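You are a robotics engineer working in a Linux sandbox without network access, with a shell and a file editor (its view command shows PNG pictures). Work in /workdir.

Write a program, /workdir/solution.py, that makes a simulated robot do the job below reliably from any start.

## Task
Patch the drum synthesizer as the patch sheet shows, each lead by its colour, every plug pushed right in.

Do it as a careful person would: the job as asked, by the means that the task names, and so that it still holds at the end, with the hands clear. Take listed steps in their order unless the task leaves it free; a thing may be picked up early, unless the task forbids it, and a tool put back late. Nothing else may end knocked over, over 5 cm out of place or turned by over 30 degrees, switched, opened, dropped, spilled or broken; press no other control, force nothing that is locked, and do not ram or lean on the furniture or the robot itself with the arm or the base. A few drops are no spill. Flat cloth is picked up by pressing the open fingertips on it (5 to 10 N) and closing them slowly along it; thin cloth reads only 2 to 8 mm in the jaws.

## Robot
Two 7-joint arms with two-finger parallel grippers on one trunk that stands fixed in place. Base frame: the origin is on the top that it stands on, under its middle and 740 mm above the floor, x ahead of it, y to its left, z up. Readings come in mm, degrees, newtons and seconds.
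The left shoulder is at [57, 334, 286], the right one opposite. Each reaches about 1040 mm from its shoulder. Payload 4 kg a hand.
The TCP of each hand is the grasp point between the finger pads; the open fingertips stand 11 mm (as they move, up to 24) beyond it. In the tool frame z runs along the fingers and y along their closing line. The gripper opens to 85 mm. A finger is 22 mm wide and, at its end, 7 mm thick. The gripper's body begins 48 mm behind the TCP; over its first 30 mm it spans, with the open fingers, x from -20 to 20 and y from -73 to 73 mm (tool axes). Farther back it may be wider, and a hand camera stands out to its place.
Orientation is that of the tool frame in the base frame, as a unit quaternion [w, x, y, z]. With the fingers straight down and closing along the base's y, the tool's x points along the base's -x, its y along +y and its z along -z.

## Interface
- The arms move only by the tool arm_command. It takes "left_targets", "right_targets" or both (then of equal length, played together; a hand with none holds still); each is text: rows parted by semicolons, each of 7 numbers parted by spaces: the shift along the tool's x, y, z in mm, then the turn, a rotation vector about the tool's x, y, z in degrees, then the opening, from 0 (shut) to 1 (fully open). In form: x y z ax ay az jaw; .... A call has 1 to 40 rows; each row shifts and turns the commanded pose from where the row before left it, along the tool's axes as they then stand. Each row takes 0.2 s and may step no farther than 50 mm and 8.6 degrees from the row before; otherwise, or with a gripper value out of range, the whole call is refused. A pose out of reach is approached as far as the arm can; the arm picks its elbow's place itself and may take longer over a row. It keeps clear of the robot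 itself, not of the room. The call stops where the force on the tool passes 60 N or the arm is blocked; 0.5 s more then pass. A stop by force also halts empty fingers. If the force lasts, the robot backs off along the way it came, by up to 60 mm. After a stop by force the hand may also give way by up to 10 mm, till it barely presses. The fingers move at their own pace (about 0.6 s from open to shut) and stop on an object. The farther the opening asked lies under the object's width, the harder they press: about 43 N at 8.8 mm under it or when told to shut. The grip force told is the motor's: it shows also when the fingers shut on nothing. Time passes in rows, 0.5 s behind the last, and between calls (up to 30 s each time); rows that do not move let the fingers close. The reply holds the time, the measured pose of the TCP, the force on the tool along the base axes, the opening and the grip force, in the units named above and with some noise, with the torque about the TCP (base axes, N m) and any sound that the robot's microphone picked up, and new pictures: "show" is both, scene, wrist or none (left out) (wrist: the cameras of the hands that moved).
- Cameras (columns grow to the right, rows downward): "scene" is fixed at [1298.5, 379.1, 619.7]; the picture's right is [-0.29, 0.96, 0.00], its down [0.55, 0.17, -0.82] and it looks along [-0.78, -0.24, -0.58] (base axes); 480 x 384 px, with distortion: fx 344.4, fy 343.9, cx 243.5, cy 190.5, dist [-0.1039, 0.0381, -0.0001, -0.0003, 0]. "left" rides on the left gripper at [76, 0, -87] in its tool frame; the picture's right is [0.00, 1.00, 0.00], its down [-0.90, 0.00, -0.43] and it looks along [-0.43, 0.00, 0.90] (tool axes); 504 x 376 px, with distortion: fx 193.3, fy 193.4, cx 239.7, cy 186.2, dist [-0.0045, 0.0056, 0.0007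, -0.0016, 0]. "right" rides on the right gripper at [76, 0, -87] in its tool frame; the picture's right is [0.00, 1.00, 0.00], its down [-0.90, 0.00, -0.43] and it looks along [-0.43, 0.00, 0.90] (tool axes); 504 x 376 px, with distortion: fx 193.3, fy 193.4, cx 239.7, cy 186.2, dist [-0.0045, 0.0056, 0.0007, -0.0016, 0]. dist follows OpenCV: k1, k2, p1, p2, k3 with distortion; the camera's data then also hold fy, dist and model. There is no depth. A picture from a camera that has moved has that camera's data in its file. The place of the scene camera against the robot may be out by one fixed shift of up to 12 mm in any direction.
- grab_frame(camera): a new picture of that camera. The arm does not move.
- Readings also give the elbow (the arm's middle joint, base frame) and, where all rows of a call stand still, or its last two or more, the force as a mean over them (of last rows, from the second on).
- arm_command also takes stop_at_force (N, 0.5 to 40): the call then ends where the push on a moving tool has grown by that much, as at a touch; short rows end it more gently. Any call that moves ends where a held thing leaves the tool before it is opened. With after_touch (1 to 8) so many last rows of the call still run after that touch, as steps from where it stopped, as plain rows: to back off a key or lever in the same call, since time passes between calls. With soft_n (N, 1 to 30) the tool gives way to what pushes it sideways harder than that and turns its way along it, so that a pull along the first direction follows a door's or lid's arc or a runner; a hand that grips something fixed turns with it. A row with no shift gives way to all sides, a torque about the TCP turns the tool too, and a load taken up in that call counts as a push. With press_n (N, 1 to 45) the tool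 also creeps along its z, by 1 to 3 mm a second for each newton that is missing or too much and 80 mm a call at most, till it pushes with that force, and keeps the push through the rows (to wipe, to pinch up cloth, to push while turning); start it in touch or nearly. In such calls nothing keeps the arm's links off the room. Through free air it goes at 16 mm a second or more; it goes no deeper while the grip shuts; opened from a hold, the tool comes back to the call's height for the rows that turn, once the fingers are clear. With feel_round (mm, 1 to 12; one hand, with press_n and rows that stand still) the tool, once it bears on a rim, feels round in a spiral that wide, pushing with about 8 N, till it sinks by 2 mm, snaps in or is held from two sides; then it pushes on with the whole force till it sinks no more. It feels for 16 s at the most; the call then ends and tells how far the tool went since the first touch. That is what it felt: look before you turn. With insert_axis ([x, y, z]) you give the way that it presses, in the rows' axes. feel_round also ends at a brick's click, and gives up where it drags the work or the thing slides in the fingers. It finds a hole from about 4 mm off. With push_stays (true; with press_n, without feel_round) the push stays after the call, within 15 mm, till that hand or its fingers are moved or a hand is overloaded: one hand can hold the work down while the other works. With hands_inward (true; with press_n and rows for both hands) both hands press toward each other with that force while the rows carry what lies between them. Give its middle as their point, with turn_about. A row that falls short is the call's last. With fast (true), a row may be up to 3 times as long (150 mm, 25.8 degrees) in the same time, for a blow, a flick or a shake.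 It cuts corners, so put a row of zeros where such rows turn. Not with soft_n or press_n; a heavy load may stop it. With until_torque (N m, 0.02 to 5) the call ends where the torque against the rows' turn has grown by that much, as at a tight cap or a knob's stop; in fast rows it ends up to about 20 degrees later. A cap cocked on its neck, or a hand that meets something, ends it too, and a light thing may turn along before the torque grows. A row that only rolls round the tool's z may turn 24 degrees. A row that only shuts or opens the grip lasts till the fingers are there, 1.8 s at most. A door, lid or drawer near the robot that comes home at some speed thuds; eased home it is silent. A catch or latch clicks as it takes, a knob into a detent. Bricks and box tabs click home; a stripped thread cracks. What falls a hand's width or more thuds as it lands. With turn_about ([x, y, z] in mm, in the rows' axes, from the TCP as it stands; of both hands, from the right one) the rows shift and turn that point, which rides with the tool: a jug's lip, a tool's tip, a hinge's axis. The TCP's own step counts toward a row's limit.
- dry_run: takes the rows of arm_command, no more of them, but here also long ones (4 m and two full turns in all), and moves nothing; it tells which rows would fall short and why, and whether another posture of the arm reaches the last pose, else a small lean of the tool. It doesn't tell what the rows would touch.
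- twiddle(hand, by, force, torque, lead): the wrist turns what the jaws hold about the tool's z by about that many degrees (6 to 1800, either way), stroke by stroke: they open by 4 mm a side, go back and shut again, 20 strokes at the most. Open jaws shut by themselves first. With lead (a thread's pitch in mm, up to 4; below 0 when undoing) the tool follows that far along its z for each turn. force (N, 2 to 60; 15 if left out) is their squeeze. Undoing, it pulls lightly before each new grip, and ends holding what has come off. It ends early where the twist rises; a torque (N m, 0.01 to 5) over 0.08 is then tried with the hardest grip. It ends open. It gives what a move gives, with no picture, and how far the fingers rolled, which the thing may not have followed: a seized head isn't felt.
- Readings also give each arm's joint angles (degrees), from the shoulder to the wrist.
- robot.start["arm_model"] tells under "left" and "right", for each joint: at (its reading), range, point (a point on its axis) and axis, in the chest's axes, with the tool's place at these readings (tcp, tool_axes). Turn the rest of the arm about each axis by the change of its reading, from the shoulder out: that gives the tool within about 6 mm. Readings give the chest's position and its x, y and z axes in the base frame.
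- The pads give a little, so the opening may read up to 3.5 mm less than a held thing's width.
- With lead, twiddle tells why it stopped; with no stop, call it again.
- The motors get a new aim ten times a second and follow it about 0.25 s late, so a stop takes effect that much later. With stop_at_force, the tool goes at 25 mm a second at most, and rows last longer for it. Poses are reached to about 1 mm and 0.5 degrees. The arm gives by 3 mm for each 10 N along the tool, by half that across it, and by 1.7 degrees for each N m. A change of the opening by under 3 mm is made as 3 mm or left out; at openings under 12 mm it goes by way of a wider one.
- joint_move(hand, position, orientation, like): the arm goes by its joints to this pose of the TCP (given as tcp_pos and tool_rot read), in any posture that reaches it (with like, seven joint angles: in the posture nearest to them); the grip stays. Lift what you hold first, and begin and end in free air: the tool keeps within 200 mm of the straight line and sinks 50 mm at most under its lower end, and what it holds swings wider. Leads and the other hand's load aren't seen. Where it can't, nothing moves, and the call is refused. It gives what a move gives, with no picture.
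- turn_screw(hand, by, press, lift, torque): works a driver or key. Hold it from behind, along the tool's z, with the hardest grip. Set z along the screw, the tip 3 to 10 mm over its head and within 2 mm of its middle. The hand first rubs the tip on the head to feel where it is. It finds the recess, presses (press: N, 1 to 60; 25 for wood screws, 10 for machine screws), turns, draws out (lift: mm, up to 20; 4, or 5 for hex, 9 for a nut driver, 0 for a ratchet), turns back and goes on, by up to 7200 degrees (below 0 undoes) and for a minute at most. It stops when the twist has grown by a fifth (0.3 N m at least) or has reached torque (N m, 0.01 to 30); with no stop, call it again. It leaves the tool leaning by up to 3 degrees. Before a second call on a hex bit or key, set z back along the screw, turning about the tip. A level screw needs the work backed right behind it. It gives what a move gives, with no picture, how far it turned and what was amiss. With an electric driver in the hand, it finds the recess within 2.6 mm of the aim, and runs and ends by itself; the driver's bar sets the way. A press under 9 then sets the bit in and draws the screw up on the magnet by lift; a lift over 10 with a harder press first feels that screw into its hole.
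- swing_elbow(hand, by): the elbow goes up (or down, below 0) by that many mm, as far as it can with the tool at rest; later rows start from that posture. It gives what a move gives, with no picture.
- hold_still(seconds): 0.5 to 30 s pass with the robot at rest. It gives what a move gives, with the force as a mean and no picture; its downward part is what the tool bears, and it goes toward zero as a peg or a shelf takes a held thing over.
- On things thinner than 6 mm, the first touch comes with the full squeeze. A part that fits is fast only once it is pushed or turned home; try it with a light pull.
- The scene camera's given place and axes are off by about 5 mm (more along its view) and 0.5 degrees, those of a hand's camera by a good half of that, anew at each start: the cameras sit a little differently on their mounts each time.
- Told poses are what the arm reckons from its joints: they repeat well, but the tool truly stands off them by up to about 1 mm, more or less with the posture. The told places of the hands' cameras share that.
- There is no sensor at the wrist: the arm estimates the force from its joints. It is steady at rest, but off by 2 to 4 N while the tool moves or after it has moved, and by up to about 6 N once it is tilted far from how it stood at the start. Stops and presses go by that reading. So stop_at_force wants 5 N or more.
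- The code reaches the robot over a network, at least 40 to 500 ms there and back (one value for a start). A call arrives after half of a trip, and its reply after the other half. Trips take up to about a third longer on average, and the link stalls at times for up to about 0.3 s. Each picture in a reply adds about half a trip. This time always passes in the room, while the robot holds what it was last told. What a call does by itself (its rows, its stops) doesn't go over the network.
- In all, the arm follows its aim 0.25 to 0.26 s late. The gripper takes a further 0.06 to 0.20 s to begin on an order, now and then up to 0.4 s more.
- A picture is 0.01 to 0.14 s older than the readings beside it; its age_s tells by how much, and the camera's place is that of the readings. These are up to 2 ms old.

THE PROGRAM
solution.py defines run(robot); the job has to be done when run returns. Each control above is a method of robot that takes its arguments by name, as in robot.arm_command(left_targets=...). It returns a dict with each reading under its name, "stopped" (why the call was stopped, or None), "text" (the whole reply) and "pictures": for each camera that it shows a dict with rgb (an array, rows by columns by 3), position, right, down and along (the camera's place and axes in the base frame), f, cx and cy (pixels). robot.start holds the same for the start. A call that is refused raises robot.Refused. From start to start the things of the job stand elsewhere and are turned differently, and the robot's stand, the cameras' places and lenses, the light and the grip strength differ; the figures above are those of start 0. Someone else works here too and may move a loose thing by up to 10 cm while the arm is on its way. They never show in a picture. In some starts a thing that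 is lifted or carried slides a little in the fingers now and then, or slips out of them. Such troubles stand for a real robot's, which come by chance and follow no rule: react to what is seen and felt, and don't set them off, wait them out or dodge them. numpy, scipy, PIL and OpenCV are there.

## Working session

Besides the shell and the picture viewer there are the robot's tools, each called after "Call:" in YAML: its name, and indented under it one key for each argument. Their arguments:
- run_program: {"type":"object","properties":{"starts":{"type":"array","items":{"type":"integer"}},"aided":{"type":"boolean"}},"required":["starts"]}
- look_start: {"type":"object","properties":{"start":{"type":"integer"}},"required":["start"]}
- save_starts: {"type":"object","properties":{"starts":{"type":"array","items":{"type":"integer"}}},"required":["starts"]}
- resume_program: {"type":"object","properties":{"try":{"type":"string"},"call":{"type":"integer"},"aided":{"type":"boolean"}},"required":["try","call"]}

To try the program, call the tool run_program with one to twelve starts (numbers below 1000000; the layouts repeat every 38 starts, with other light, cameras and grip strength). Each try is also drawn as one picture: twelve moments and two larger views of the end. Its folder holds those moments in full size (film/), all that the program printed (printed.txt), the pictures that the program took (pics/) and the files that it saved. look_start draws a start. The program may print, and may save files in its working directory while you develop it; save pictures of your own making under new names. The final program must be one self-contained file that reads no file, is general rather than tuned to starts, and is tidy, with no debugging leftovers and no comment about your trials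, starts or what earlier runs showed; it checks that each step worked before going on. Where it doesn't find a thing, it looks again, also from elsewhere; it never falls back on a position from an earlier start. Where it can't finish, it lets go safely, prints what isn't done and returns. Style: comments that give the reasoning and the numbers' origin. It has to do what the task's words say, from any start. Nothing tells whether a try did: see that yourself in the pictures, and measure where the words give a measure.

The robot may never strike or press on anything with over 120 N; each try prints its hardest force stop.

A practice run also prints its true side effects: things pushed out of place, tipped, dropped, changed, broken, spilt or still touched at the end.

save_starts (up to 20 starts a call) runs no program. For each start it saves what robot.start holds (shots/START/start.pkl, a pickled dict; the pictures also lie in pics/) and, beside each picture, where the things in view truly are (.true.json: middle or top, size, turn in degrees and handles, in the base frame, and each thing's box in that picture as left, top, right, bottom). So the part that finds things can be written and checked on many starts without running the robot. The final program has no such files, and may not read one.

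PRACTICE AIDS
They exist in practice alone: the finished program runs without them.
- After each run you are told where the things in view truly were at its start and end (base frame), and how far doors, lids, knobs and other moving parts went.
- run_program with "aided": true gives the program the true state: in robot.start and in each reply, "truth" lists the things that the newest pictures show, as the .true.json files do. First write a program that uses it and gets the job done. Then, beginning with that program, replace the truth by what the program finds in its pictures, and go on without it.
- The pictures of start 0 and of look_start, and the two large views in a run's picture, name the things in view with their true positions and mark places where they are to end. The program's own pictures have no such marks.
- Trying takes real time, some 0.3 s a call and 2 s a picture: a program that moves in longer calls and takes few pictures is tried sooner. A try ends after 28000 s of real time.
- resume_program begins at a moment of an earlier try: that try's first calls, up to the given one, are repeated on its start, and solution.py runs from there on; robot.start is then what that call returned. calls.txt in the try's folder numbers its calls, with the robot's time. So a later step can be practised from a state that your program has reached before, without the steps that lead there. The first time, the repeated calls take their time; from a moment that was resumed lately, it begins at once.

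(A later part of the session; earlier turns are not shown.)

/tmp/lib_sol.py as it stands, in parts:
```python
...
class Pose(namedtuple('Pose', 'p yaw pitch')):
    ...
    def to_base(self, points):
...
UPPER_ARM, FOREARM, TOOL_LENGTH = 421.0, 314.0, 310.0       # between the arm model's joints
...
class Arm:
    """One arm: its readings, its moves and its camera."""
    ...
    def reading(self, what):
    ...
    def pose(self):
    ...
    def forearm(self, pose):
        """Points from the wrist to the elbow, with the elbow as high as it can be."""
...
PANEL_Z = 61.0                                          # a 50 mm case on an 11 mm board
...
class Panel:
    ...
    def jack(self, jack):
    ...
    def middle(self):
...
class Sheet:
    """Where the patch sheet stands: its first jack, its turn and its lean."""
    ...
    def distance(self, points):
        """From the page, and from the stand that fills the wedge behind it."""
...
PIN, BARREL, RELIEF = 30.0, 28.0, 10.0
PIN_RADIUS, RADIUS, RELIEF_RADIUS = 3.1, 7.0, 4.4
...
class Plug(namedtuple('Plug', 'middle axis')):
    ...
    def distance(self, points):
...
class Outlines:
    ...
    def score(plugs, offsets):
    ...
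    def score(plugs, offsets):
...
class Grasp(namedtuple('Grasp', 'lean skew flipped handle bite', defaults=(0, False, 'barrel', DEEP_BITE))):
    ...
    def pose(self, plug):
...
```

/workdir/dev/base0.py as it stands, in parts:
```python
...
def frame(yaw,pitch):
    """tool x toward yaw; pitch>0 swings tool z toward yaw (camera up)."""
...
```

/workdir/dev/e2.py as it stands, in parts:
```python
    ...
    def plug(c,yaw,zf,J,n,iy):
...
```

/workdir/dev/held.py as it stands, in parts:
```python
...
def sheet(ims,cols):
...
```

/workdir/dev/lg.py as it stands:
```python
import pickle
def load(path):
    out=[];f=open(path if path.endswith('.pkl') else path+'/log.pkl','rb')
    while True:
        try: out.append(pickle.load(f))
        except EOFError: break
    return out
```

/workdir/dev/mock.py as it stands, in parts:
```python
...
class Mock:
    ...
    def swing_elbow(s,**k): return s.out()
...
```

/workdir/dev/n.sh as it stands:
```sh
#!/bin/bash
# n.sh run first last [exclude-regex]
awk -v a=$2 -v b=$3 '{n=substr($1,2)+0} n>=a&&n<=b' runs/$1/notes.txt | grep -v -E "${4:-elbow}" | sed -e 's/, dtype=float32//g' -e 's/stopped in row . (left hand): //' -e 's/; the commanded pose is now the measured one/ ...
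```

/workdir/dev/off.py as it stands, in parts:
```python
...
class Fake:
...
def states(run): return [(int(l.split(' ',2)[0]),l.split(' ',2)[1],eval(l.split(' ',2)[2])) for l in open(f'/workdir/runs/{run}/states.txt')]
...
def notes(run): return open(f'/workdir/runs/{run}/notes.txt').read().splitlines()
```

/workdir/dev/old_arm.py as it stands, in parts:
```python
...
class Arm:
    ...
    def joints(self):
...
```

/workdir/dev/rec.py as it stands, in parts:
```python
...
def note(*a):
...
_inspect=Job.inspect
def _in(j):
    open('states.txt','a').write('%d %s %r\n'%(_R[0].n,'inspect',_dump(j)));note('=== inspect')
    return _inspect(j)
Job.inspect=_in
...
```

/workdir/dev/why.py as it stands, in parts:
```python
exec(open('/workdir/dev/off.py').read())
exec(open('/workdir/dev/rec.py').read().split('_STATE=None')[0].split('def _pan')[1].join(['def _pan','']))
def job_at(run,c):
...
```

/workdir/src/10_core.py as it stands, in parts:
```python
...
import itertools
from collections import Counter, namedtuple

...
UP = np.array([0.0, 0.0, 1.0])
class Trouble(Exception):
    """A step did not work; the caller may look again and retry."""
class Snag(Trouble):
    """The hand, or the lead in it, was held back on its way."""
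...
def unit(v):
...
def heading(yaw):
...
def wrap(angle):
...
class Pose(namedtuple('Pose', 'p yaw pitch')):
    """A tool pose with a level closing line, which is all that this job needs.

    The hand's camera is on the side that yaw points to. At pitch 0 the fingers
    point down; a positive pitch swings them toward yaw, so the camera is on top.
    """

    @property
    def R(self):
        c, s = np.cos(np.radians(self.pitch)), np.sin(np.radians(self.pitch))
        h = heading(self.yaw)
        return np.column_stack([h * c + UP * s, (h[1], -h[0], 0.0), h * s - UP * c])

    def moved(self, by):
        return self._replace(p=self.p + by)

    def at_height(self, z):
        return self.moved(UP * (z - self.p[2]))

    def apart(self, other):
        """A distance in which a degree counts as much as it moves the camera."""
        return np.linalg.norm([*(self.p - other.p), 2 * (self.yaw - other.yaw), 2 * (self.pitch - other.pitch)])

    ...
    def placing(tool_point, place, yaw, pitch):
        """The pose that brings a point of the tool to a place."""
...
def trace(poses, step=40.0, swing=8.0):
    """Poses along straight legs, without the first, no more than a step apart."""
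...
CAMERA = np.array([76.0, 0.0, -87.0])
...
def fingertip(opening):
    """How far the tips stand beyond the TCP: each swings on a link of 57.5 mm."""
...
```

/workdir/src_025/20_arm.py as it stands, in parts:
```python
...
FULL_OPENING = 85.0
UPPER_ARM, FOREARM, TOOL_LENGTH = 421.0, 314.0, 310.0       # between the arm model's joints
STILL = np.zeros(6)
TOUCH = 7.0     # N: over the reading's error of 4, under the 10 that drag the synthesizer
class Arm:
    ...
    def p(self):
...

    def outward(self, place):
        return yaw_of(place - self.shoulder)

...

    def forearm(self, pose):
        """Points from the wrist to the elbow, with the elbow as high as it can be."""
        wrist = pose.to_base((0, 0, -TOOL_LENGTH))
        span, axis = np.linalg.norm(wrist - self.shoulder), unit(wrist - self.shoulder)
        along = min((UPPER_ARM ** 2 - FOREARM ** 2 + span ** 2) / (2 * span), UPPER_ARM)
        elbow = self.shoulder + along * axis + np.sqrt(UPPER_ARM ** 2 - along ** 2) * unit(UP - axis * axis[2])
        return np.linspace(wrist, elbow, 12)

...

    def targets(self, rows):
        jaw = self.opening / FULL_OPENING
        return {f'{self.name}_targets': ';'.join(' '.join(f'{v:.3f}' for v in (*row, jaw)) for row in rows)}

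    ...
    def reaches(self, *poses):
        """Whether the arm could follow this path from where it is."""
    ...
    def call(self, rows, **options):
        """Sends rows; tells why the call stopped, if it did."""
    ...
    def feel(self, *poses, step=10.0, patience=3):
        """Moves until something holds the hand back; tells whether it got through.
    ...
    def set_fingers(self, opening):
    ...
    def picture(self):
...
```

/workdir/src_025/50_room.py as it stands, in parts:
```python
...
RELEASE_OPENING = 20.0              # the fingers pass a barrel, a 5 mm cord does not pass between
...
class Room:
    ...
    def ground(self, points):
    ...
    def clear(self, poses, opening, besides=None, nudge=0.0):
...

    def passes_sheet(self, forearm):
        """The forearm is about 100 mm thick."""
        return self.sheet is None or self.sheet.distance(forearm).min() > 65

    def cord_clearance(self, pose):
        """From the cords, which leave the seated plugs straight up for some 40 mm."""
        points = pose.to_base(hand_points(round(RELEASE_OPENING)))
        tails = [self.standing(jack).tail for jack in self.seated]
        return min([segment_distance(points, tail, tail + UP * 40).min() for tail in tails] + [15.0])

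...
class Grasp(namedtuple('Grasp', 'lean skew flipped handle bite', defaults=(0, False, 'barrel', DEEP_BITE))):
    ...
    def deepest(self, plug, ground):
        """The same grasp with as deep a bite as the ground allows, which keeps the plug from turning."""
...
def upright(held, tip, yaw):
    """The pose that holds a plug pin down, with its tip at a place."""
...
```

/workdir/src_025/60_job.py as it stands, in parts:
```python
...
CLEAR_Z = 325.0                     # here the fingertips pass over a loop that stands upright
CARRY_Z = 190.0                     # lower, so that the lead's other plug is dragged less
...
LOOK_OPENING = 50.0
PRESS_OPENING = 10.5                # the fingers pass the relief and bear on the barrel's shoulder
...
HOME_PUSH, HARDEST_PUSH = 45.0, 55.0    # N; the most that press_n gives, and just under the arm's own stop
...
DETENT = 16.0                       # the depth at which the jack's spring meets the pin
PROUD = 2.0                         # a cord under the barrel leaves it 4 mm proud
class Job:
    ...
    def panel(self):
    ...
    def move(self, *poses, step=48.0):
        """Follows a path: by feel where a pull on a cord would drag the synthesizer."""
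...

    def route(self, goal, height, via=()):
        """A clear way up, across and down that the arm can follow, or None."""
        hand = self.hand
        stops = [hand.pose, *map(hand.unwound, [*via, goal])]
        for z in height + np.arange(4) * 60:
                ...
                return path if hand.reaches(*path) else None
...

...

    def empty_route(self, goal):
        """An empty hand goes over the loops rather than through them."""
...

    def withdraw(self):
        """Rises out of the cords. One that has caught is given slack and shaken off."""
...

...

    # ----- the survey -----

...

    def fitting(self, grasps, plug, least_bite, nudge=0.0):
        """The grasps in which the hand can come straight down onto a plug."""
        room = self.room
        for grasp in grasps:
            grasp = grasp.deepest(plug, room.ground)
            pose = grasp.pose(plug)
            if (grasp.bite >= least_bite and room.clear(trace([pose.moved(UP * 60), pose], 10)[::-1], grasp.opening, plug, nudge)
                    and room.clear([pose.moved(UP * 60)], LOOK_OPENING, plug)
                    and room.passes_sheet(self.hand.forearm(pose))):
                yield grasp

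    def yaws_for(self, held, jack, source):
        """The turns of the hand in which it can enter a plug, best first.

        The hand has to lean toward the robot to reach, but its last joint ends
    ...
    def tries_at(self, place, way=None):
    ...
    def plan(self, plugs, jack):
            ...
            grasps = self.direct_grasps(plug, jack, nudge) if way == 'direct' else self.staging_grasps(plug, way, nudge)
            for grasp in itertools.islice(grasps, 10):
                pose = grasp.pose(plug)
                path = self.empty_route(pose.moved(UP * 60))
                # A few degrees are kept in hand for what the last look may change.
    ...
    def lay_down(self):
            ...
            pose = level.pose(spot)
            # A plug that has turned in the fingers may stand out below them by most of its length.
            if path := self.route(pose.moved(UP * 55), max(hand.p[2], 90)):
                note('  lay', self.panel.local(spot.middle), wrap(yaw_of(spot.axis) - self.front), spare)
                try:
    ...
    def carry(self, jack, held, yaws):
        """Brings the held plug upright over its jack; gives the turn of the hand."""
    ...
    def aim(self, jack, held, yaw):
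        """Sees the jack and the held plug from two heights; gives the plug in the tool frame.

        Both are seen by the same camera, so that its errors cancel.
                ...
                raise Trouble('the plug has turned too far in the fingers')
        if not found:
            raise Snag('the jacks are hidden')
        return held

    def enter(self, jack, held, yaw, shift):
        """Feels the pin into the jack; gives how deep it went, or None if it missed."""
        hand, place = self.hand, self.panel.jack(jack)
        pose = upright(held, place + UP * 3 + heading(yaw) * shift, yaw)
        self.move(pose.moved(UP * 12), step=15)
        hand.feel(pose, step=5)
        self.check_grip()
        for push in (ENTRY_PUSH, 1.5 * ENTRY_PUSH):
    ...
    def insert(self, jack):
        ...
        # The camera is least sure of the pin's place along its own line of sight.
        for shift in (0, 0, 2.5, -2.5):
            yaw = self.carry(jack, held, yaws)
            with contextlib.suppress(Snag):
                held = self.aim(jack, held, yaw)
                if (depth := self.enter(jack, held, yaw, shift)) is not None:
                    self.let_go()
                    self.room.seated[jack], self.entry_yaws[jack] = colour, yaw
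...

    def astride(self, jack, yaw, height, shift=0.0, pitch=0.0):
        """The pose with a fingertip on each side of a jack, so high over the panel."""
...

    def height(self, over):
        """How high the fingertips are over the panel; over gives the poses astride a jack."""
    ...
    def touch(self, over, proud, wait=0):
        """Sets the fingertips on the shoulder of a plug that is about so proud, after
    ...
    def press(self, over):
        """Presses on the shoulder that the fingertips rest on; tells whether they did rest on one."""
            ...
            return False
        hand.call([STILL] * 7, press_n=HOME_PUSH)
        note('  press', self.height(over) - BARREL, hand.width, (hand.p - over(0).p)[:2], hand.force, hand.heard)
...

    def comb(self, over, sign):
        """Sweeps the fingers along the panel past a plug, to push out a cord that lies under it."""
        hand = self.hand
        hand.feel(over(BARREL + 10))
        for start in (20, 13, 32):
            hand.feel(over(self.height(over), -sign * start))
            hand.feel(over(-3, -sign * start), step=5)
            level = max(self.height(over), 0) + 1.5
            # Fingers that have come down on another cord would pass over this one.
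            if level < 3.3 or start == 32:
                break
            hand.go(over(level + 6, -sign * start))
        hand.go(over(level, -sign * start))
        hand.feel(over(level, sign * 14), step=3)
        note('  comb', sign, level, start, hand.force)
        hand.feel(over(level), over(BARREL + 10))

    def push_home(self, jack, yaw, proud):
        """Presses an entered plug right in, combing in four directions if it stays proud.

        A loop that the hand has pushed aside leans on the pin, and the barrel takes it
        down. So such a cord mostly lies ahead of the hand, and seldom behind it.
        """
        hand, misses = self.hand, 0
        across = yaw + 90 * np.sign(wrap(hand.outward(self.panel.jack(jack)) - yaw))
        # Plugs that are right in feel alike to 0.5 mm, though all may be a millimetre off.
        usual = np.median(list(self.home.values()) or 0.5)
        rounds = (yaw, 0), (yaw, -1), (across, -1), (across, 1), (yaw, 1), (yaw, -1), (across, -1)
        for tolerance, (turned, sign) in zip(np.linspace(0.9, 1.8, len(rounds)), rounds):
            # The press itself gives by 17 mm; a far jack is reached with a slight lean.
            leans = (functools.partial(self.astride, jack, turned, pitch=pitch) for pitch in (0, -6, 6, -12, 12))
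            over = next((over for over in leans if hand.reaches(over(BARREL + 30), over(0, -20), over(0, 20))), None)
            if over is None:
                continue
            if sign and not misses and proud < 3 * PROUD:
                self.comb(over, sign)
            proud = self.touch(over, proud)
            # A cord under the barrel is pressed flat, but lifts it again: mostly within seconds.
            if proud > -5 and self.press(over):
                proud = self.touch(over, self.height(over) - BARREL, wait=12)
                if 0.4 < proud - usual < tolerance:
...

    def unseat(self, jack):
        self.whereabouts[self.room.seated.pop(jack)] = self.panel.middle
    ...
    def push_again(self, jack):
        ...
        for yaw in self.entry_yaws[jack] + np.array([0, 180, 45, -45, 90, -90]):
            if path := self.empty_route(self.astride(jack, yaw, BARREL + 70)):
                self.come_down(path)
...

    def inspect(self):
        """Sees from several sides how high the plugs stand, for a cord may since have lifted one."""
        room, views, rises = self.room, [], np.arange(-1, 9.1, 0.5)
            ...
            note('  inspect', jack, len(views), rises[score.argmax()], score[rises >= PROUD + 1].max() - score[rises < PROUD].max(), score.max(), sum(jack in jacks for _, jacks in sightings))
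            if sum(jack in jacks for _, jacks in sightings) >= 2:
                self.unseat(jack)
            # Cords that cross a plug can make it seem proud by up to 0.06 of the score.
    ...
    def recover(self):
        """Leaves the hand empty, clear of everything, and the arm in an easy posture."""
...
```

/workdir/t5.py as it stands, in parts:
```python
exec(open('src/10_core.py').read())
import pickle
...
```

View /workdir/v/a.png

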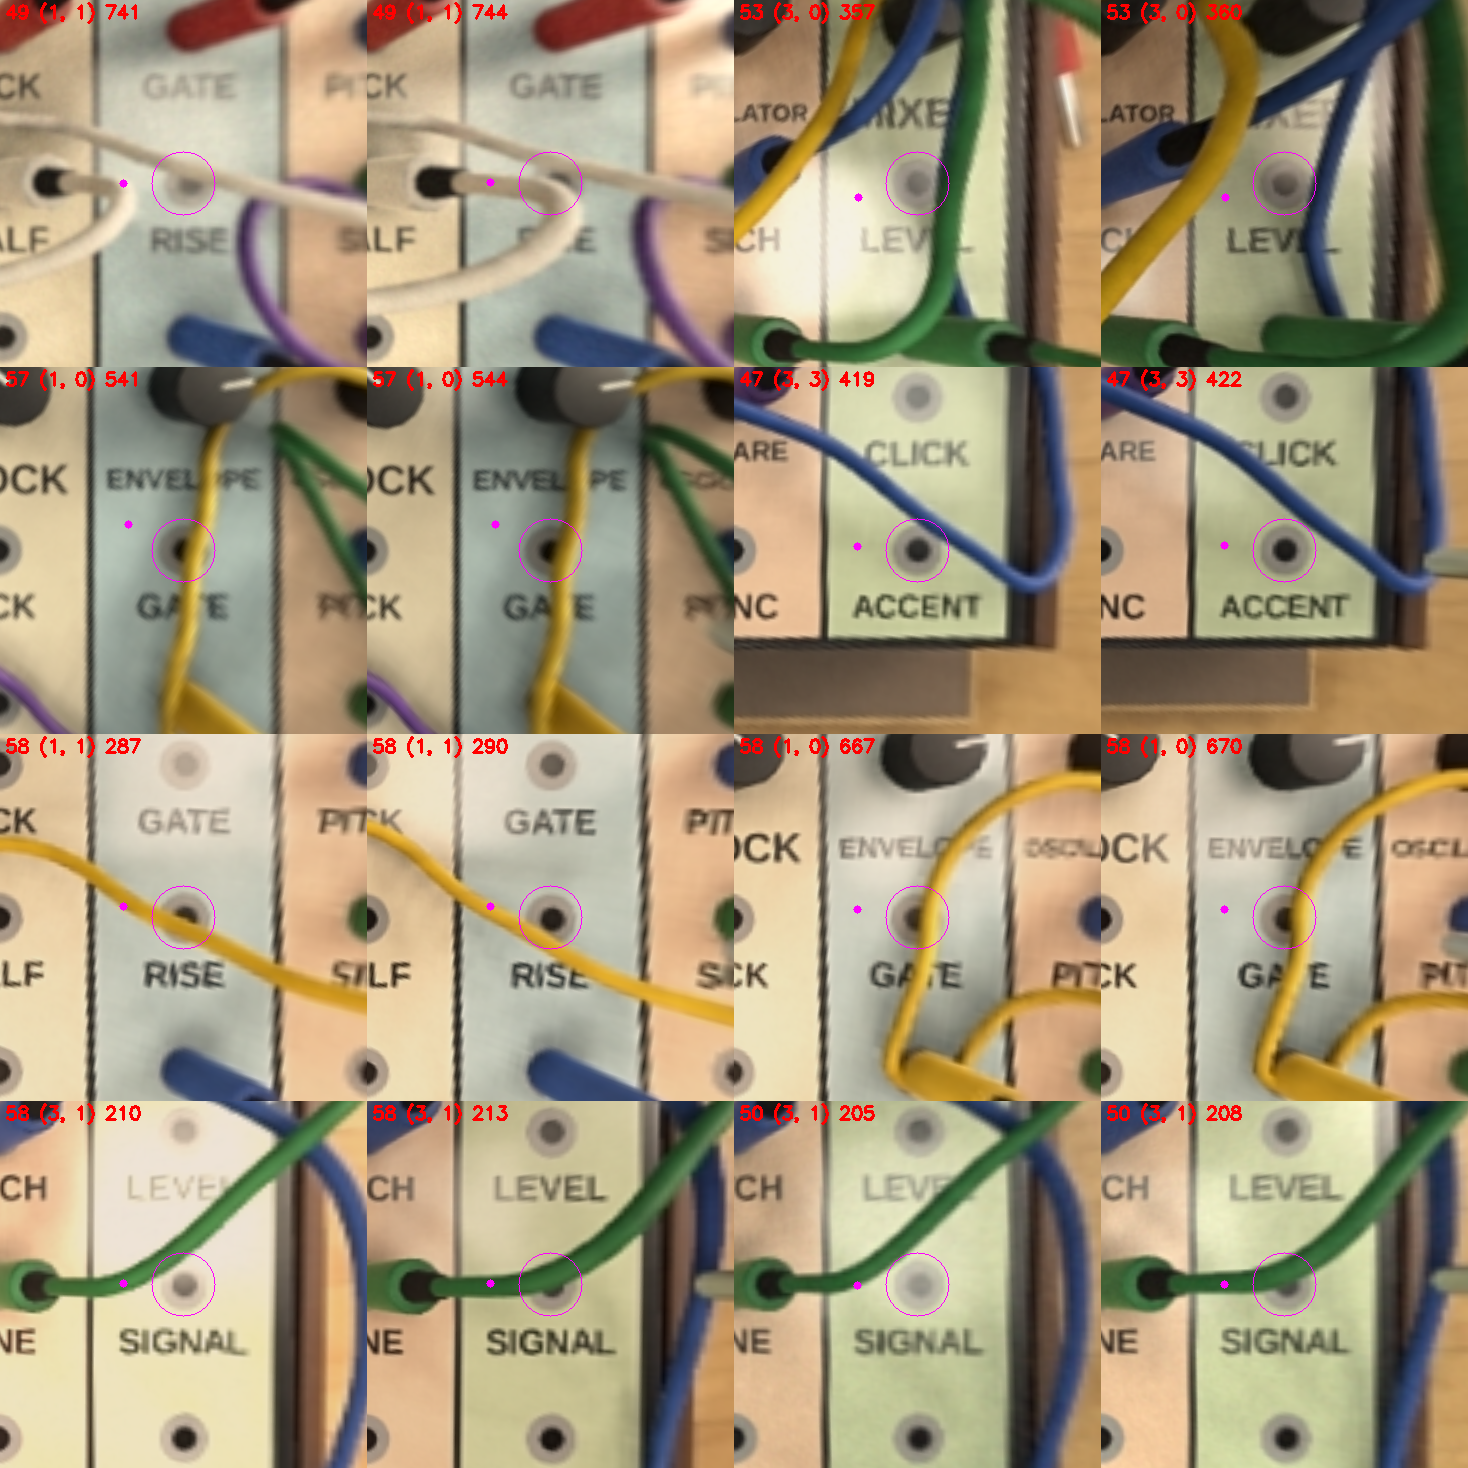

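```bash
cd /workdir; cat > /tmp/q.py <<'E'
exec(open('/workdir/dev/off.py').read())
import re,collections
R=collections.defaultdict(list)
for run in sorted(glob.glob('runs/025_*')+glob.glob('runs/024_*')):
    run=run[5:]
    d=states(run)[0][2];sheet=Sheet(*d['sheet']);tag={}
    for l in notes(run):
        w=l.split()
        if l[0]=='#' and w[2] in('grip','entry','touch','comb','take'): tag[int(w[0][1:])]=w[2]
        if '=== inspect' in l: tag['ins']=tag.get('ins',int(w[0][1:]))
    f=open(f'runs/{run}/log.pkl','rb');i=-1
    while True:
        try:n,k,r=pickle.load(f)
        except Exception:break
        i+=1
        if i==0: arm=Arm(Fake(r),'left',dict(r))
        if 'left_elbow' in r: arm.readings.update(r)
        t=tag.get(i) or (n=='grab_frame' and i>20 and ('inspect' if i>tag['ins'] else 'look'))
        if not t: continue
        w=arm.pose.to_base((0,0,-TOOL_LENGTH));em=arm.forearm(arm.pose)[-1];e=arm.reading('elbow')
        R[t].append((np.linalg.norm(w-arm.shoulder),sheet.distance(np.linspace(arm.shoulder,em,30)).min(),sheet.distance(np.linspace(arm.shoulder,e,30)).min(),int(run.split('start')[1]),i))
for t,a in R.items():
    a=np.array(a);print(t,len(a),'span pct 50/90/97/100',np.percentile(a[:,0],[50,90,97,100]),'model up 10/3/0',np.percentile(a[:,1],[10,3,0]),'real',np.percentile(a[:,2],[10,3,0]))
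    print('    worst',[(int(x[3]),int(x[4]),int(x[0]),int(x[1]),int(x[2])) for x in a[np.argsort(a[:,1])[:5]]])
E
python /tmp/q.py; dev/n.sh 025_start57 335 485 "elbow|stop F|stop the force|follow|held" 170 | head -40
```

```text
look 1357 span pct 50/90/97/100 [523.1 637.1 700.9 728.6] model up 10/3/0 [107.1  89.8  63.4] real [97.2 84.6 65.9]
    worst [(57, 859, 727, 63, 65), (57, 383, 728, 67, 67), (5, 453, 715, 76, 73), (2, 318, 714, 79, 78), (57, 243, 692, 79, 83)]
take 318 span pct 50/90/97/100 [494.1 609.2 705.2 739.9] model up 10/3/0 [92.8 78.  48. ] real [85.  68.7 44.3]
    worst [(54, 850, 716, 48, 44), (54, 718, 721, 49, 44), (54, 787, 716, 49, 44), (56, 1097, 697, 50, 48), (8, 857, 739, 56, 57)]
grip 295 span pct 50/90/97/100 [484.4 579.8 694.8 733.3] model up 10/3/0 [81.  70.9 53.2] real [70.1 58.7 31.9]
    worst [(54, 690, 716, 53, 49), (8, 861, 733, 53, 51), (28, 672, 685, 57, 47), (54, 748, 721, 63, 47), (53, 788, 633, 64, 59)]
entry 270 span pct 50/90/97/100 [520.3 607.5 626.1 695. ] model up 10/3/0 [98.9 95.  65.8] real [80.8 73.7 62.8]
    worst [(58, 827, 694, 65, 63), (6, 468, 632, 88, 70), (2, 848, 630, 91, 89), (6, 944, 607, 91, 91), (5, 476, 624, 91, 71)]
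touch 689 span pct 50/90/97/100 [595.9 692.1 709.7 724.7] model up 10/3/0 [90.  84.2 71.4] real [88.3 78.  65.4]
    worst [(6, 484, 718, 71, 65), (6, 474, 720, 72, 67), (5, 493, 713, 77, 69), (5, 482, 713, 78, 70), (56, 456, 709, 80, 77)]
comb 62 span pct 50/90/97/100 [608.6 698.8 704.6 724.6] model up 10/3/0 [86.7 79.1 74. ] real [85.1 76.  64.7]
    worst [(47, 447, 724, 73, 64), (31, 480, 716, 78, 82), (3, 477, 702, 79, 68), (2, 503, 700, 79, 82), (8, 477, 701, 82, 84)]
inspect 168 span pct 50/90/97/100 [470.7 720.6 729.1 738. ] model up 10/3/0 [58.5 47.6 34.4] real [57.7 50.7 43.4]
    worst [(2, 931, 737, 34, 43), (53, 855, 731, 41, 43), (31, 798, 730, 43, 48), (49, 1161, 731, 45, 50), (31, 852, 729, 45, 46)]
#340 797s stop F [456.9 407.8 112.7] -99.49 -0.07 [-1.9 -1.3 2.1] to [456.7 407.8 106.5]
#340 797s touch -0.80 10 12 10.80 [-1.9 -1.3 2.1]
#344 808s === step purple
#355 821s seen purple [(4.7, ([-350., 146., 18.]), -2, 1, ([2.1, 2.2])), (3.9, ([-312., 100., 18.]), -1, 0, ([1.5, 1.5]))]
#357 821s plan direct 0 Grasp(lean=53, skew=0, flipped=False, handle='barrel', bite=(6.343465077610473))
#361 827s take purple [-312.1 101. 18. ] [99.9 5. -0.1] [ 1. 0.1 -0. ] [1.7]
#362 829s TROUBLE purple left hand out of reach, approached as far as the arm can: row 1 (row 1: joint 7 at its end (1 is at the shoulder); short by 10.0 mm and 2.0 degre
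#374 832s unfold from [544. -71.1 125.4] [ 102.1 80.7 86.6 104.5 95.3 -31.4 -175.8]
#375 843s unfolded [518.2 290.4 400.5] [-11. 10.1 -21.1 80.9 6.5 74.9 -10.7]
#375 843s === step purple
#383 852s seen purple [(4.4, ([-350., 146., 18.]), 2, 0, ([2. , 1.3]))]
#385 852s plan direct 0 Grasp(lean=58, skew=0, flipped=False, handle='barrel', bite=(6.362270391029581))
#388 858s take purple [-349.8 146.7 18.1] [99.9 4.4 0.6] [ 0.2 0.7 -0. ] [1.7]
#391 863s grip 14.00 25.8 6.57 [ 0.5 0.2 -0.3] [-2.2 -0.4 -0.7]
#394 864s carry (2, 2) -110.00 190.00 0 []
#410 900s stop F [550.9 353.2 124.3] -107.66 0.02 [-0.9 -0.3 0. ] to [550.5 353.5 106.5]
#410 900s touch 10.80 5 0 10.80 [-0.9 -0.3 0. ]
#412 903s press -0.40 8.00 [ 0.1 -0.6] [-15.8 2.5 44.7] heard: snap
#421 928s stop F [550.4 353.5 113.2] -107.82 -0.09 [-2.2 -1.5 1.4] to [550.5 353.5 106.5]
#421 928s touch -0.30 10 12 10.80 [-2.2 -1.5 1.4]
#427 994s stop F [550.4 353.1 112.8] -107.82 -0.16 [-2.5 -1.5 1.3] to [550.5 353.5 106.5]
#427 994s touch -0.70 5 60 10.80 [-2.5 -1.5 1.3]
#431 1006s === step purple
#437 1015s TROUBLE purple left hand out of reach, approached as far as the arm can: row 6 (row 6: the arm is stretched; short by 5.0 mm and 1.0 degrees)
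#442 1020s unfold from [633.1 110.4 399.2] [ 21.1 42.6 -5. 27. 6.8 104. -23.5]
#443 1023s unfolded [519.4 291.5 400.1] [-13.3 10.6 -23.7 80.5 6.9 75.2 -10.9]
#443 1023s === step purple
#452 1032s seen purple [(4.2, ([-145., 127., 19.]), -86, 3, ([1.9, 2. ]))]
#454 1032s plan barrel 0 Grasp(lean=20, skew=0, flipped=False, handle='barrel', bite=(7.597844953478798))
#458 1043s take purple [-145.3 126.9 18.7] [ 9.1 -99.5 -5.1] [-0.4 -0. -0. ] [1.9]
#461 1049s grip 13.60 25.4 7.72 [0.1 0.2 0.1] [-2.1 -1. 0.3]
#463 1053s lay [-200. 120. 18.] -84.87 10
#469 1066s === step purple
#479 1078s TROUBLE purple the arm was blocked (forearm on something outside)
#483 1081s unfold from [491.7 80.4 399.9] [ 80.1 55.7 124.2 79.6 117.1 -104.4 -161.7]
#484 1096s unfolded [518.5 291.2 400. ] [-11.2 10.1 -21.1 80.9 6.4 74.7 -10.4]
#484 1096s === step purple
```

```bash
cd /workdir; python dev/calls.py 025_start57 456 480 j 2>&1 | grep -v dry | cut -c1-150; grep elbow runs/025_start57/notes.txt | awk '{n=substr($1,2)+0} n>440&&n<490' ; python dev/calls.py 025_start57 344 362 j 2>&1 | grep -v dry | cut -c1-150; sed -n 1p runs/025_start57/states.txt | cut -c1-250
```

```text
456 arm_c left 19 1040.1 [588. 105. 150.] F [-4. -0. -2.] 50.4 [ 13.  40.  -3.  81. 162. -54. -99.]  
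457 arm_c left 7 1043.1 [588. 105.  98.] F [-2.  0.  0.] 50.4 [ 17.  44.   4.  85. 155. -49. -93.]  
458 pic left
459 arm_c left 7 1045.8 [587. 105.  62.] F [-4. -0.  1.] 24.4 [ 17.  47.   4.  86. 153. -44. -90.]  
460 arm_c left 6 1047.8 [588. 105.  38.] F [-2. -1.  0.] 24.4 [ 16.  49.   3.  87. 152. -42. -89.]  
461 arm_c left 1 1049.0 [588. 105.  38.] F [-2. -1.  0.] 13.6 [ 16.  49.   3.  87. 152. -42. -89.]  
462 arm_c left 10 1052.8 [588. 105. 108.] F [-4. -0. -1.] 13.6 [ 17.  43.   5.  84. 154. -50. -93.]  
464 arm_c left 8 1056.9 [581.  50. 108.] F [-2. -0. -2.] 13.6 [ 20.  44.   3.  84. 152. -47. -96.]  
465 arm_c left 3 1058.3 [581.  52.  93.] F [-3. -1.  1.] 13.6 [ 20.  45.   2.  85. 151. -46. -95.]  
466 arm_c left 12 1061.5 [581.  51.  39.] F [-2. -1. -0.] 13.6 [ 19.  50.   0.  86. 150. -39. -92.]  
467 arm_c left 1 1062.5 [581.  51.  38.] F [-2. -1.  0.] 19.6 [ 19.  50.   0.  86. 150. -39. -92.]  
468 arm_c left 3 1064.2 [581.  51.  59.] F [-2. -1. -2.] 19.6 [ 19.  48.   1.  86. 150. -41. -93.]  
469 arm_c left 3 1065.5 [581.  51.  98.] F [-3.  1. -1.] 19.6 [ 20.  44.   2.  85. 152. -46. -96.]  
471 arm_c left 14 1069.3 [495.  91. 172.] F [-2. -1. -1.] 85.3 [  80.   37.   67.  109.  139.  -42. -176.]  
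472 swing left 1 1070.3 [495.  91. 172.] F [-2. -1. -0.] 85.3 [  80.   37.   67.  108.  139.  -42. -176.]  ['left hand out of reach, approached as far
473 arm_c left 2 1071.3 [495.  91. 172.] F [-2. -0. -0.] 85.3 [  80.   38.   68.  109.  138.  -42. -174.]  
474 pic left
479 arm_c left 6 1077.6 [492.  80. 188.] F [-2.  0. -0.] 85.3 [  79.   81.  122.  109.   96. -101. -148.] stopped in row 1 (left hand): the arm was bl
#472 1070s   elbow 52.22 52.28 [  79.6   37.2   66.9  108.5  139.3  -41.6 -175.9]
344 arm_c left 24 808.5 [456. 409. 326.] F [-2.  1.  0.] 20.0 [ 35.  20.  66.  89. 162. -82. -49.]  
346 arm_c left 15 812.6 [496.  10. 327.] F [-2. -1. -0.] 85.3 [  87.   54.  106.   82.  123.  -88. -176.]  
347 swing left 1 813.5 [496.  10. 327.] F [-2. -1. -1.] 85.3 [  87.   54.  106.   82.  123.  -88. -176.]  ['left hand out of reach, approached as far 
348 arm_c left 5 815.4 [497.  10. 172.] F [-2. -3. -0.] 85.3 [  88.   66.   97.   99.  111.  -73. -168.]  
349 pic left
352 arm_c left 4 818.3 [560.  41. 150.] F [-3. -1.  0.] 85.3 [  72.   66.   89.   86.  112.  -79. -166.]  
353 swing left 1 820.0 [560.  41. 150.] F [-2. -1. -0.] 85.3 [  69.   53.   69.   86.  128.  -64. -175.]  ['left hand out of reach, approached as far 
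354 arm_c left 2 821.1 [561.  42. 138.] F [-2. -2. -0.] 85.3 [  69.   54.   69.   87.  127.  -63. -174.]  
355 pic left
358 arm_c left 8 825.0 [544. -71. 150.] F [-2. -0. -0.] 50.4 [ 102.   79.   90.  104.   98.  -34. -176.]  
359 swing left 1 826.0 [544. -71. 150.] F [-2. -1. -0.] 50.4 [ 102.   79.   89.  104.   97.  -34. -175.]  ['left hand out of reach, approached as far 
360 arm_c left 3 827.3 [545. -74. 101.] F [-2.  0. -0.] 50.4 [ 102.   83.   84.  105.   89.  -30. -173.]  
361 pic left
362 arm_c left 5 829.1 [544. -72. 101.] F [-2. -1. -1.] 24.4 [ 102.   83.   85.  105.   91.  -30. -175.]  ['left hand out of reach, approached as far 
28 blue {'panel': ([458.918800000577, 239.4312769281505, 61.0], 90.59758955772877), 'board': ([458.918800000577, 239.4312769281505, 61.0], 90.59758955772877), 'sheet': ([226.640927200201, -99.22269293570108, 166.92585407060258], 91.83398749672403, 30
```

View /workdir/runs/025_start57/film.png

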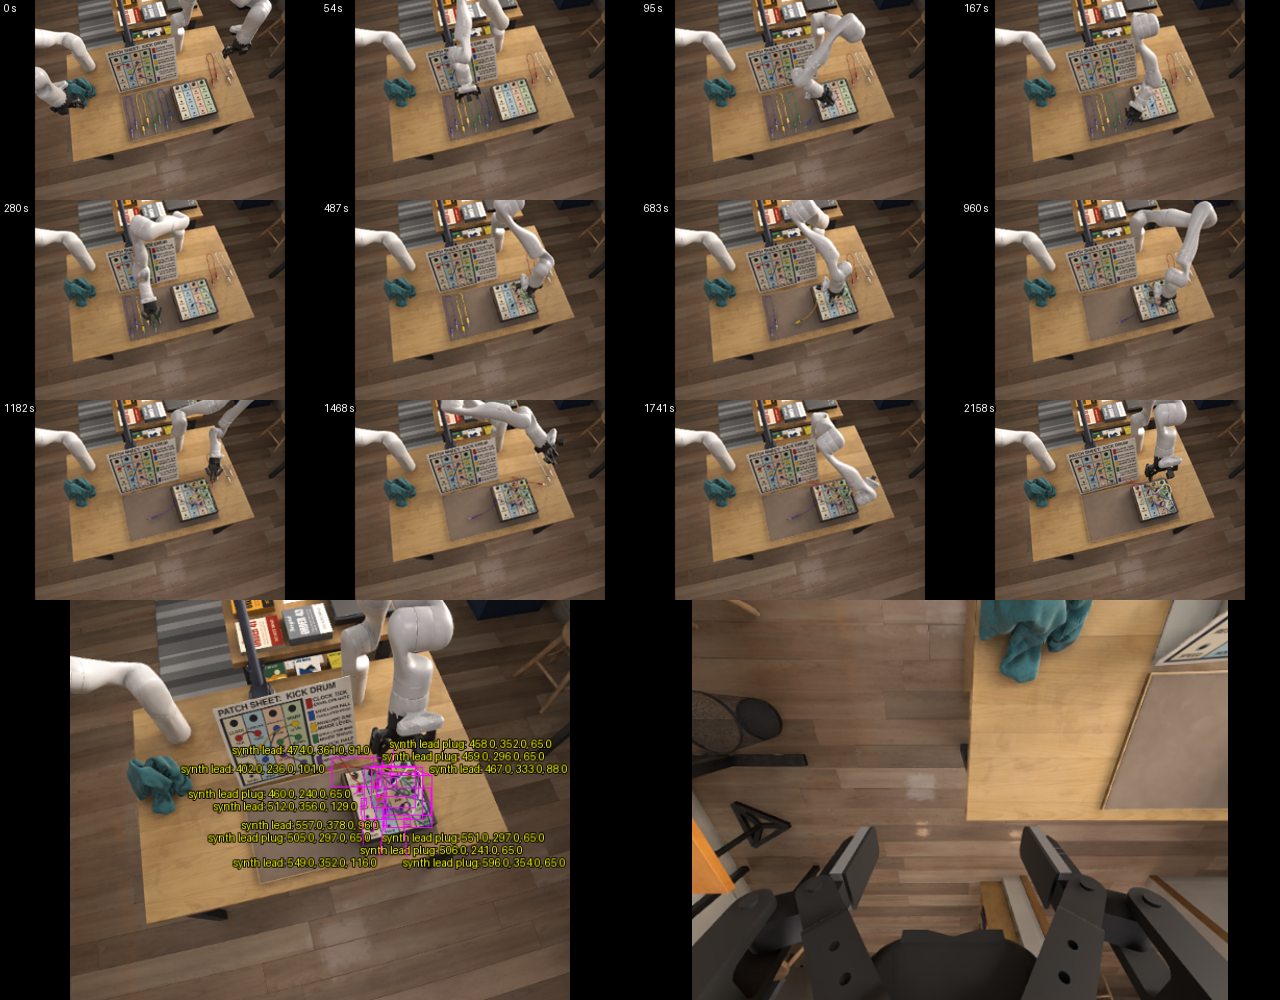

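```bash
cd /workdir; grep -h " inspect (" runs/02[45]_*/notes.txt | awk '{print $(NF-1)}' | sort -n | head -8 | tr '\n' ' '; cat > dev/sub.py <<'E'
def sub(f,a,b):
    f='/workdir/src/'+f;s=open(f).read();assert s.count(a)==1,(f,a,s.count(a));open(f,'w').write(s.replace(a,b))
def swap(f,first,nxt,b):
    """replaces from the text first up to the text nxt"""
    f='/workdir/src/'+f;s=open(f).read();assert s.count(first)==1,(first,s.count(first));i=s.index(first);j=s.index(nxt,i+1);open(f,'w').write(s[:i]+b+s[j:])
E
python - <<'E'
import sys;sys.path.insert(0,'/workdir/dev')
from sub import *
A,J,R='20_arm.py','60_job.py','50_room.py'
sub(A,'''STILL = np.zeros(6)''','''EASY_SPAN = 710.0   # from shoulder to wrist; in a straighter arm the elbow hangs low and swings about
STILL = np.zeros(6)''')
swap(A,'''    @property
    def contorted''','''    def outward(''','''    @property
    def contorted(self):
        """Long turns of the hand can tip the shoulder over, and the elbow then hangs low. They can
        also bend the wrist the other way, and its last joint then ends where the hand looks ahead."""
        angles = self.reading('joint angles')
        return abs(wrap(angles[0] + self.outward(self.p))) > 100 or angles[5] < 0

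''')
swap(A,'''    def forearm(self, pose):''','''    def targets(''','''    def joints(self, pose):
        """The shoulder, the elbow and the wrist, with the elbow as high as it can be."""
        wrist = pose.to_base((0, 0, -TOOL_LENGTH))
        span, axis = np.linalg.norm(wrist - self.shoulder), unit(wrist - self.shoulder)
        along = min((UPPER_ARM ** 2 - FOREARM ** 2 + span ** 2) / (2 * span), UPPER_ARM)
        elbow = self.shoulder + along * axis + np.sqrt(UPPER_ARM ** 2 - along ** 2) * unit(UP - axis * axis[2])
        return self.shoulder, elbow, wrist

    def spare_reach(self, pose):
        return EASY_SPAN - np.linalg.norm(self.joints(pose)[2] - self.shoulder)

    def drawn_in(self, pose):
        """The pose, moved toward the shoulder if the arm would be too straight there."""
        for _ in range(2):
            pose = pose.moved(heading(self.outward(self.joints(pose)[2])) * min(self.spare_reach(pose), 0))
        return pose

    def lift_elbow(self):
        """The arm lets its elbow sink when the hand turns; this brings it back up."""
        lack = self.joints(self.pose)[1][2] - self.reading('elbow')[2]
        if lack > 25:
            with contextlib.suppress(self.robot.Refused):
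                self.readings.update(self.robot.swing_elbow(hand=self.name, by=float(lack)))
                note('  elbow', lack, self.joints(self.pose)[1][2] - self.reading('elbow')[2], self.reading('joint angles'))

''')
swap(R,'''    def passes_sheet(''','''    def cord_clearance(''','''    def arm_gap(self, shoulder, elbow, wrist):
        """From the sheet to the arm's links, which are about 95 mm thick, less a margin."""
        if self.sheet is None:
            return np.inf
        return min(self.sheet.distance(np.linspace(shoulder, elbow, 20)).min() - 60,
                   self.sheet.distance(np.linspace(elbow, wrist, 12)).min() - 65)

''')
swap(J,'''    def route(self''','''    def empty_route(''','''    def ease(self, pose):
        """By how much the arm stays short of straight, and clear of the sheet."""
        return min(self.hand.spare_reach(pose), self.room.arm_gap(*self.hand.joints(pose)))

    def route(self, goal, height, via=()):
        """A clear way up, across and down that the arm can follow, or None."""
        hand = self.hand
        stops = [hand.pose, *map(hand.unwound, [*via, goal])]
        for z in height + np.arange(4) * 60:
            path = [hand.drawn_in(stop.at_height(z)) if stop.p[2] < z else stop for stop in stops] + stops[-1:]
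            if self.room.clear(trace([hand.pose, *path], 30, 10)[1:], hand.opening, nudge=RADIUS):
                return path if hand.reaches(*path) else None
        return None

    def come_down(self, path):
        """Follows a route with the elbow raised for its last leg, to pass over the sheet."""
        self.move(*path[:-1])
        for pose in trace(path[-2:], 90):
            self.hand.lift_elbow()
            self.move(pose)

''')
swap(J,'''    def withdraw(self):''','''    # ----- the survey''','''    def way_up(self):
        """A path to above the loops. Where a joint is at its end, the hand has to turn as it
        rises; over a far jack it has to lean toward the robot and draw back."""
        hand, here = self.hand, self.hand.pose
        out = heading(hand.outward(here.p))
        leaning = np.clip(here.pitch + 25 * np.sign(out @ heading(here.yaw)), -40, 60)
        for swing, back, pitch in itertools.product((0, 30, -30), (0, 30, 60, 100, 150), (here.pitch, leaning)):
            top = Pose(here.at_height(max(CLEAR_Z, here.p[2] + 30)).p - out * back, here.yaw + swing, pitch)
            low = Pose(here.p + UP * 30, here.yaw + swing / 3, here.pitch + (pitch - here.pitch) / 3)
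            if hand.spare_reach(top) > -10 and self.room.clear([top], hand.opening) and hand.reaches(low, top):
                return low, top
        return here.moved(UP * 30), hand.drawn_in(here.at_height(max(CLEAR_Z, here.p[2] + 30)))

    def withdraw(self):
        """Rises out of the cords. One that has caught is given slack and shaken off."""
        hand = self.hand
        for swing, tilt in ((40, -20), (-80, 35), (90, -35), (-120, 20), (70, 0)):
            try:
                return self.move(*self.way_up())
            except Snag:
                if not hand.stopped_by_force:
                    raise Trouble('the arm cannot rise in this posture') from None
                here = hand.pose
                slack = here.moved(0.3 * (self.panel.middle - here.p)).at_height(max(here.p[2] - 50, PANEL_Z + 75))
                note('  hooked', here.p, hand.force)
                hand.feel(slack, slack._replace(yaw=here.yaw + swing, pitch=np.clip(here.pitch + tilt, -35, 35)))
        self.move(*self.way_up())

    def look_from(self, *stands):
        """A picture from the first place, yaw and pitch of the camera that can be reached, or None."""
        if self.hand.contorted:
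            self.recover()
        self.hand.opening = FULL_OPENING
        for stand in stands:
            pose = Pose.placing(CAMERA, *stand)
            if self.ease(pose) > 0 and (path := self.empty_route(pose)):
                self.come_down(path)
                return self.hand.picture()
        return None

''')
swap(J,'''    def fitting(self''','''    def yaws_for(''','''    def fitting(self, grasps, plug, least_bite, nudge=0.0):
        """The grasps in which the hand can come straight down onto a plug.
        With leave to nudge other plugs, the arm may use up some of its margins too."""
        room = self.room
        for grasp in grasps:
            grasp = grasp.deepest(plug, room.ground)
            pose = grasp.pose(plug)
            hover = pose.moved(UP * 60)
            if (grasp.bite >= least_bite and min(self.ease(pose), self.ease(hover)) > -1.5 * nudge
                    and room.clear(trace([hover, pose], 10)[::-1], grasp.opening, plug, nudge)
                    and room.clear([hover], LOOK_OPENING, plug)):
                yield grasp

''')
sub(J,'''            for grasp in itertools.islice(grasps, 10):
                pose = grasp.pose(plug)
''','''            grasps = deque(itertools.islice(grasps, 10))
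            grasps.rotate(-3 * self.tries_at(plug.middle, way))
            for grasp in grasps:
                pose = grasp.pose(plug)
''')
sub('10_core.py','import Counter, namedtuple','import Counter, deque, namedtuple')
sub(J,'''            # A plug that has turned in the fingers may stand out below them by most of its length.
            if path := self.route(pose.moved(UP * 55), max(hand.p[2], 90)):
''','''            crossing = self.room.ground(np.linspace(hand.p, pose.p, 20)).max() == PANEL_Z
            height = max(hand.p[2], (CARRY_Z if crossing else 90) + 60 * len(snagged))
            # A plug that has turned in the fingers may stand out below them by most of its length.
            if path := self.route(pose.moved(UP * 55), height):
''')
sub(J,'''        """Sees the jack and the held plug from two heights; gives the plug in the tool frame.
''','''        """Sees the jack and the held plug from two heights; gives the plug in the tool frame,
        and whether the panel was found.
''')
sub(J,'''        if not found:
            raise Snag('the jacks are hidden')
        return held
''','''        return held, found

    def sweep(self, pose):
        """Pushes cords off a jack with the pin, from a pose that has its tip just over the panel there.

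        The pin first crosses the jack away from the camera, so that a cord which springs
        back lies on the side toward which the first combing goes. Then it circles the jack.
        """
        start = pose.moved(heading(pose.yaw) * RADIUS)
        circle = [pose.moved(heading(pose.yaw + angle) * 15) for angle in range(180, 541, 30)]
        self.move(start.moved(UP * 12), step=15)
        self.hand.feel(start, *circle, step=8, patience=1)
        self.hand.feel(pose, step=5)
''')
sub(J,'''        pose = upright(held, place + UP * 3 + heading(yaw) * shift, yaw)
        self.move(pose.moved(UP * 12), step=15)
        hand.feel(pose, step=5)
''','''        pose = upright(held, place + UP * 2.5 + heading(yaw) * shift, yaw)
        self.sweep(pose)
''')
sub(J,'''        for shift in (0, 0, 2.5, -2.5):
            yaw = self.carry(jack, held, yaws)
            with contextlib.suppress(Snag):
                held = self.aim(jack, held, yaw)
                if (depth := self.enter(jack, held, yaw, shift)) is not None:
''','''        for attempt, shift in enumerate((0, 0, 0, 2.5, -2.5)):
            yaw = self.carry(jack, held, yaws)
            with contextlib.suppress(Snag):
                held, found = self.aim(jack, held, yaw)
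                # Where cords hide the jacks from two sides, the panel is taken to stand as before.
                if (found or attempt) and (depth := self.enter(jack, held, yaw, shift)) is not None:
''')
swap(J,'''    def astride(self''','''    def height(self''','''    def astride(self, jack, yaw, top, travel=0.0):
        """The poses with a fingertip on each side of a jack, as a function of their height over
        the panel and their shift along yaw. The hand leans only as much as the arm needs to
        reach up to the top and along the travel."""
        def over(pitch, height, shift=0.0):
            # Leaning fingertips meet a plug's shoulder 4.6 mm from its middle.
            height += 4.6 * abs(np.tan(np.radians(pitch)))
            place = self.panel.jack(jack) + UP * height + heading(yaw) * shift
            return Pose.placing((0, 0, fingertip(PRESS_OPENING)), place, yaw, pitch)

        def merit(pitch):
            return min(-12, *[self.ease(over(pitch, top, shift)) for shift in (-travel, travel)]), -abs(pitch)

        return functools.partial(over, max(range(-20, 21, 2), key=merit))

''')
sub(J,'''        hand.call([STILL] * 7, press_n=HOME_PUSH)''','''        hand.call([STILL] * 7, press_n=HOME_PUSH, insert_axis=(-UP @ hand.R).tolist())''')
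swap(J,'''    def comb(self''','''    def unseat(''','''    def comb(self, over, sign):
        """Sweeps the fingers along the panel past a plug, to push out a cord that lies under it."""
        hand, landings = self.hand, []
        hand.feel(over(BARREL + 10))
        # Fingers that come down on a cord would pass over the next one, so they try elsewhere.
        for start in (20, 13, 32, 42):
            hand.feel(over(self.height(over), -sign * start))
            hand.feel(over(-3, -sign * start), step=5)
            landings.append((max(self.height(over), 0), start))
            if landings[-1][0] < 2:
                break
            hand.feel(over(landings[-1][0] + 8, -sign * start))
        level, start = min(landings)
        if level < 12:
            # On the panel the fingertips are eased off; a cord that they stand on they drag along.
            level += 1.5 if level < 2 else 0
            hand.feel(over(self.height(over), -sign * start), over(level, -sign * start), step=5)
            hand.feel(over(min(level, 4), sign * 14), step=3)
        note('  comb', sign, level, start, hand.force, landings)
        hand.feel(over(self.height(over)), over(BARREL + 10))

    def push_home(self, jack, yaw, proud):
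        """Presses an entered plug right in, combing in one direction after another if it stays proud.

        A cord that the hand or the pin has pushed aside leans on the pin, and the barrel
        takes it down. So such a cord mostly lies ahead of the hand, and seldom behind it.
        """
        hand, misses = self.hand, 0
        inward = np.sign(wrap(hand.outward(self.panel.jack(jack)) - yaw))
        # Plugs that are right in feel alike to 0.5 mm, though all may be a millimetre off.
        usual = np.median(list(self.home.values()) or 0.5)
        rounds = (0, 0), (0, -1), (90, -1), (90, 1), (0, 1), (45, -1), (45, 1), (135, 1), (135, -1)
        for count, (swing, sign) in enumerate(rounds):
            tolerance, travel = min(0.9 + 0.15 * count, 1.8), 42 * abs(sign)
            over = self.astride(jack, yaw + inward * swing, BARREL + 12, travel)
            if not hand.reaches(over(BARREL + 12), over(0, -travel), over(0, travel)):
                continue
            if sign and not misses and proud < 3 * PROUD:
                self.comb(over, sign)
            proud = self.touch(over, proud)
            # A cord under the barrel is pressed flat, but lifts it again: mostly within seconds.
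            if proud > -5 and self.press(over):
                proud = self.touch(over, self.height(over) - BARREL, wait=12)
                if 0.4 < proud - usual < tolerance:
                    proud = self.touch(over, proud, wait=60)
            hand.set_fingers(RELEASE_OPENING)
            misses, proud = (misses + 1, 0) if proud <= -5 else (0, min(proud, PIN - DETENT))
            if not misses and proud - usual < tolerance:
                self.home[jack] = proud
            if jack in self.home or misses == 2:
                break
        hand.feel(self.astride(jack, yaw, BARREL + 15)(BARREL + 15))
        self.withdraw()
        # Either the plug has come out, or the synthesizer has shifted.
        if misses:
            self.inspect(jack)

''')
sub(J,'''self.empty_route(self.astride(jack, yaw, BARREL + 70)):''','''self.empty_route(self.astride(jack, yaw, BARREL + 70)(BARREL + 70)):''')
sub(J,'''    def inspect(self):
        """Sees from several sides how high the plugs stand, for a cord may since have lifted one."""''','''    def inspect(self, missed=None):
        """Sees from several sides how high the plugs stand, for a cord may since have lifted one,
        and whether there is one in the jack where the fingers missed it."""''')
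sub(J,'''            if sum(jack in jacks for _, jacks in sightings) >= 2:
''','''            # A plug in its jack scores over 0.4 a view.
            if sum(jack in jacks for _, jacks in sightings) >= 2 or (jack == missed and score.max() < 0.3 * len(views)):
''')
s=open('/workdir/dev/rec.py').read()
s=s.replace("def _in(j):","def _in(j,*a):").replace("return _inspect(j)","return _inspect(j,*a)");open('/workdir/dev/rec.py','w').write(s)
E
grep -h " inspect (" runs/02[45]_*/notes.txt | awk '{print $(NF-1)/$6}' | sort -n | head -8 | tr '\n' ' '; grep -n "forearm\|passes_sheet\|wrist_flipped" src/*.py
```

```text
1.56 1.70 1.72 1.76 1.86 2.02 2.03 2.05 0.39 0.425 0.43 0.44 0.465 0.5125 0.5225 0.525 
```

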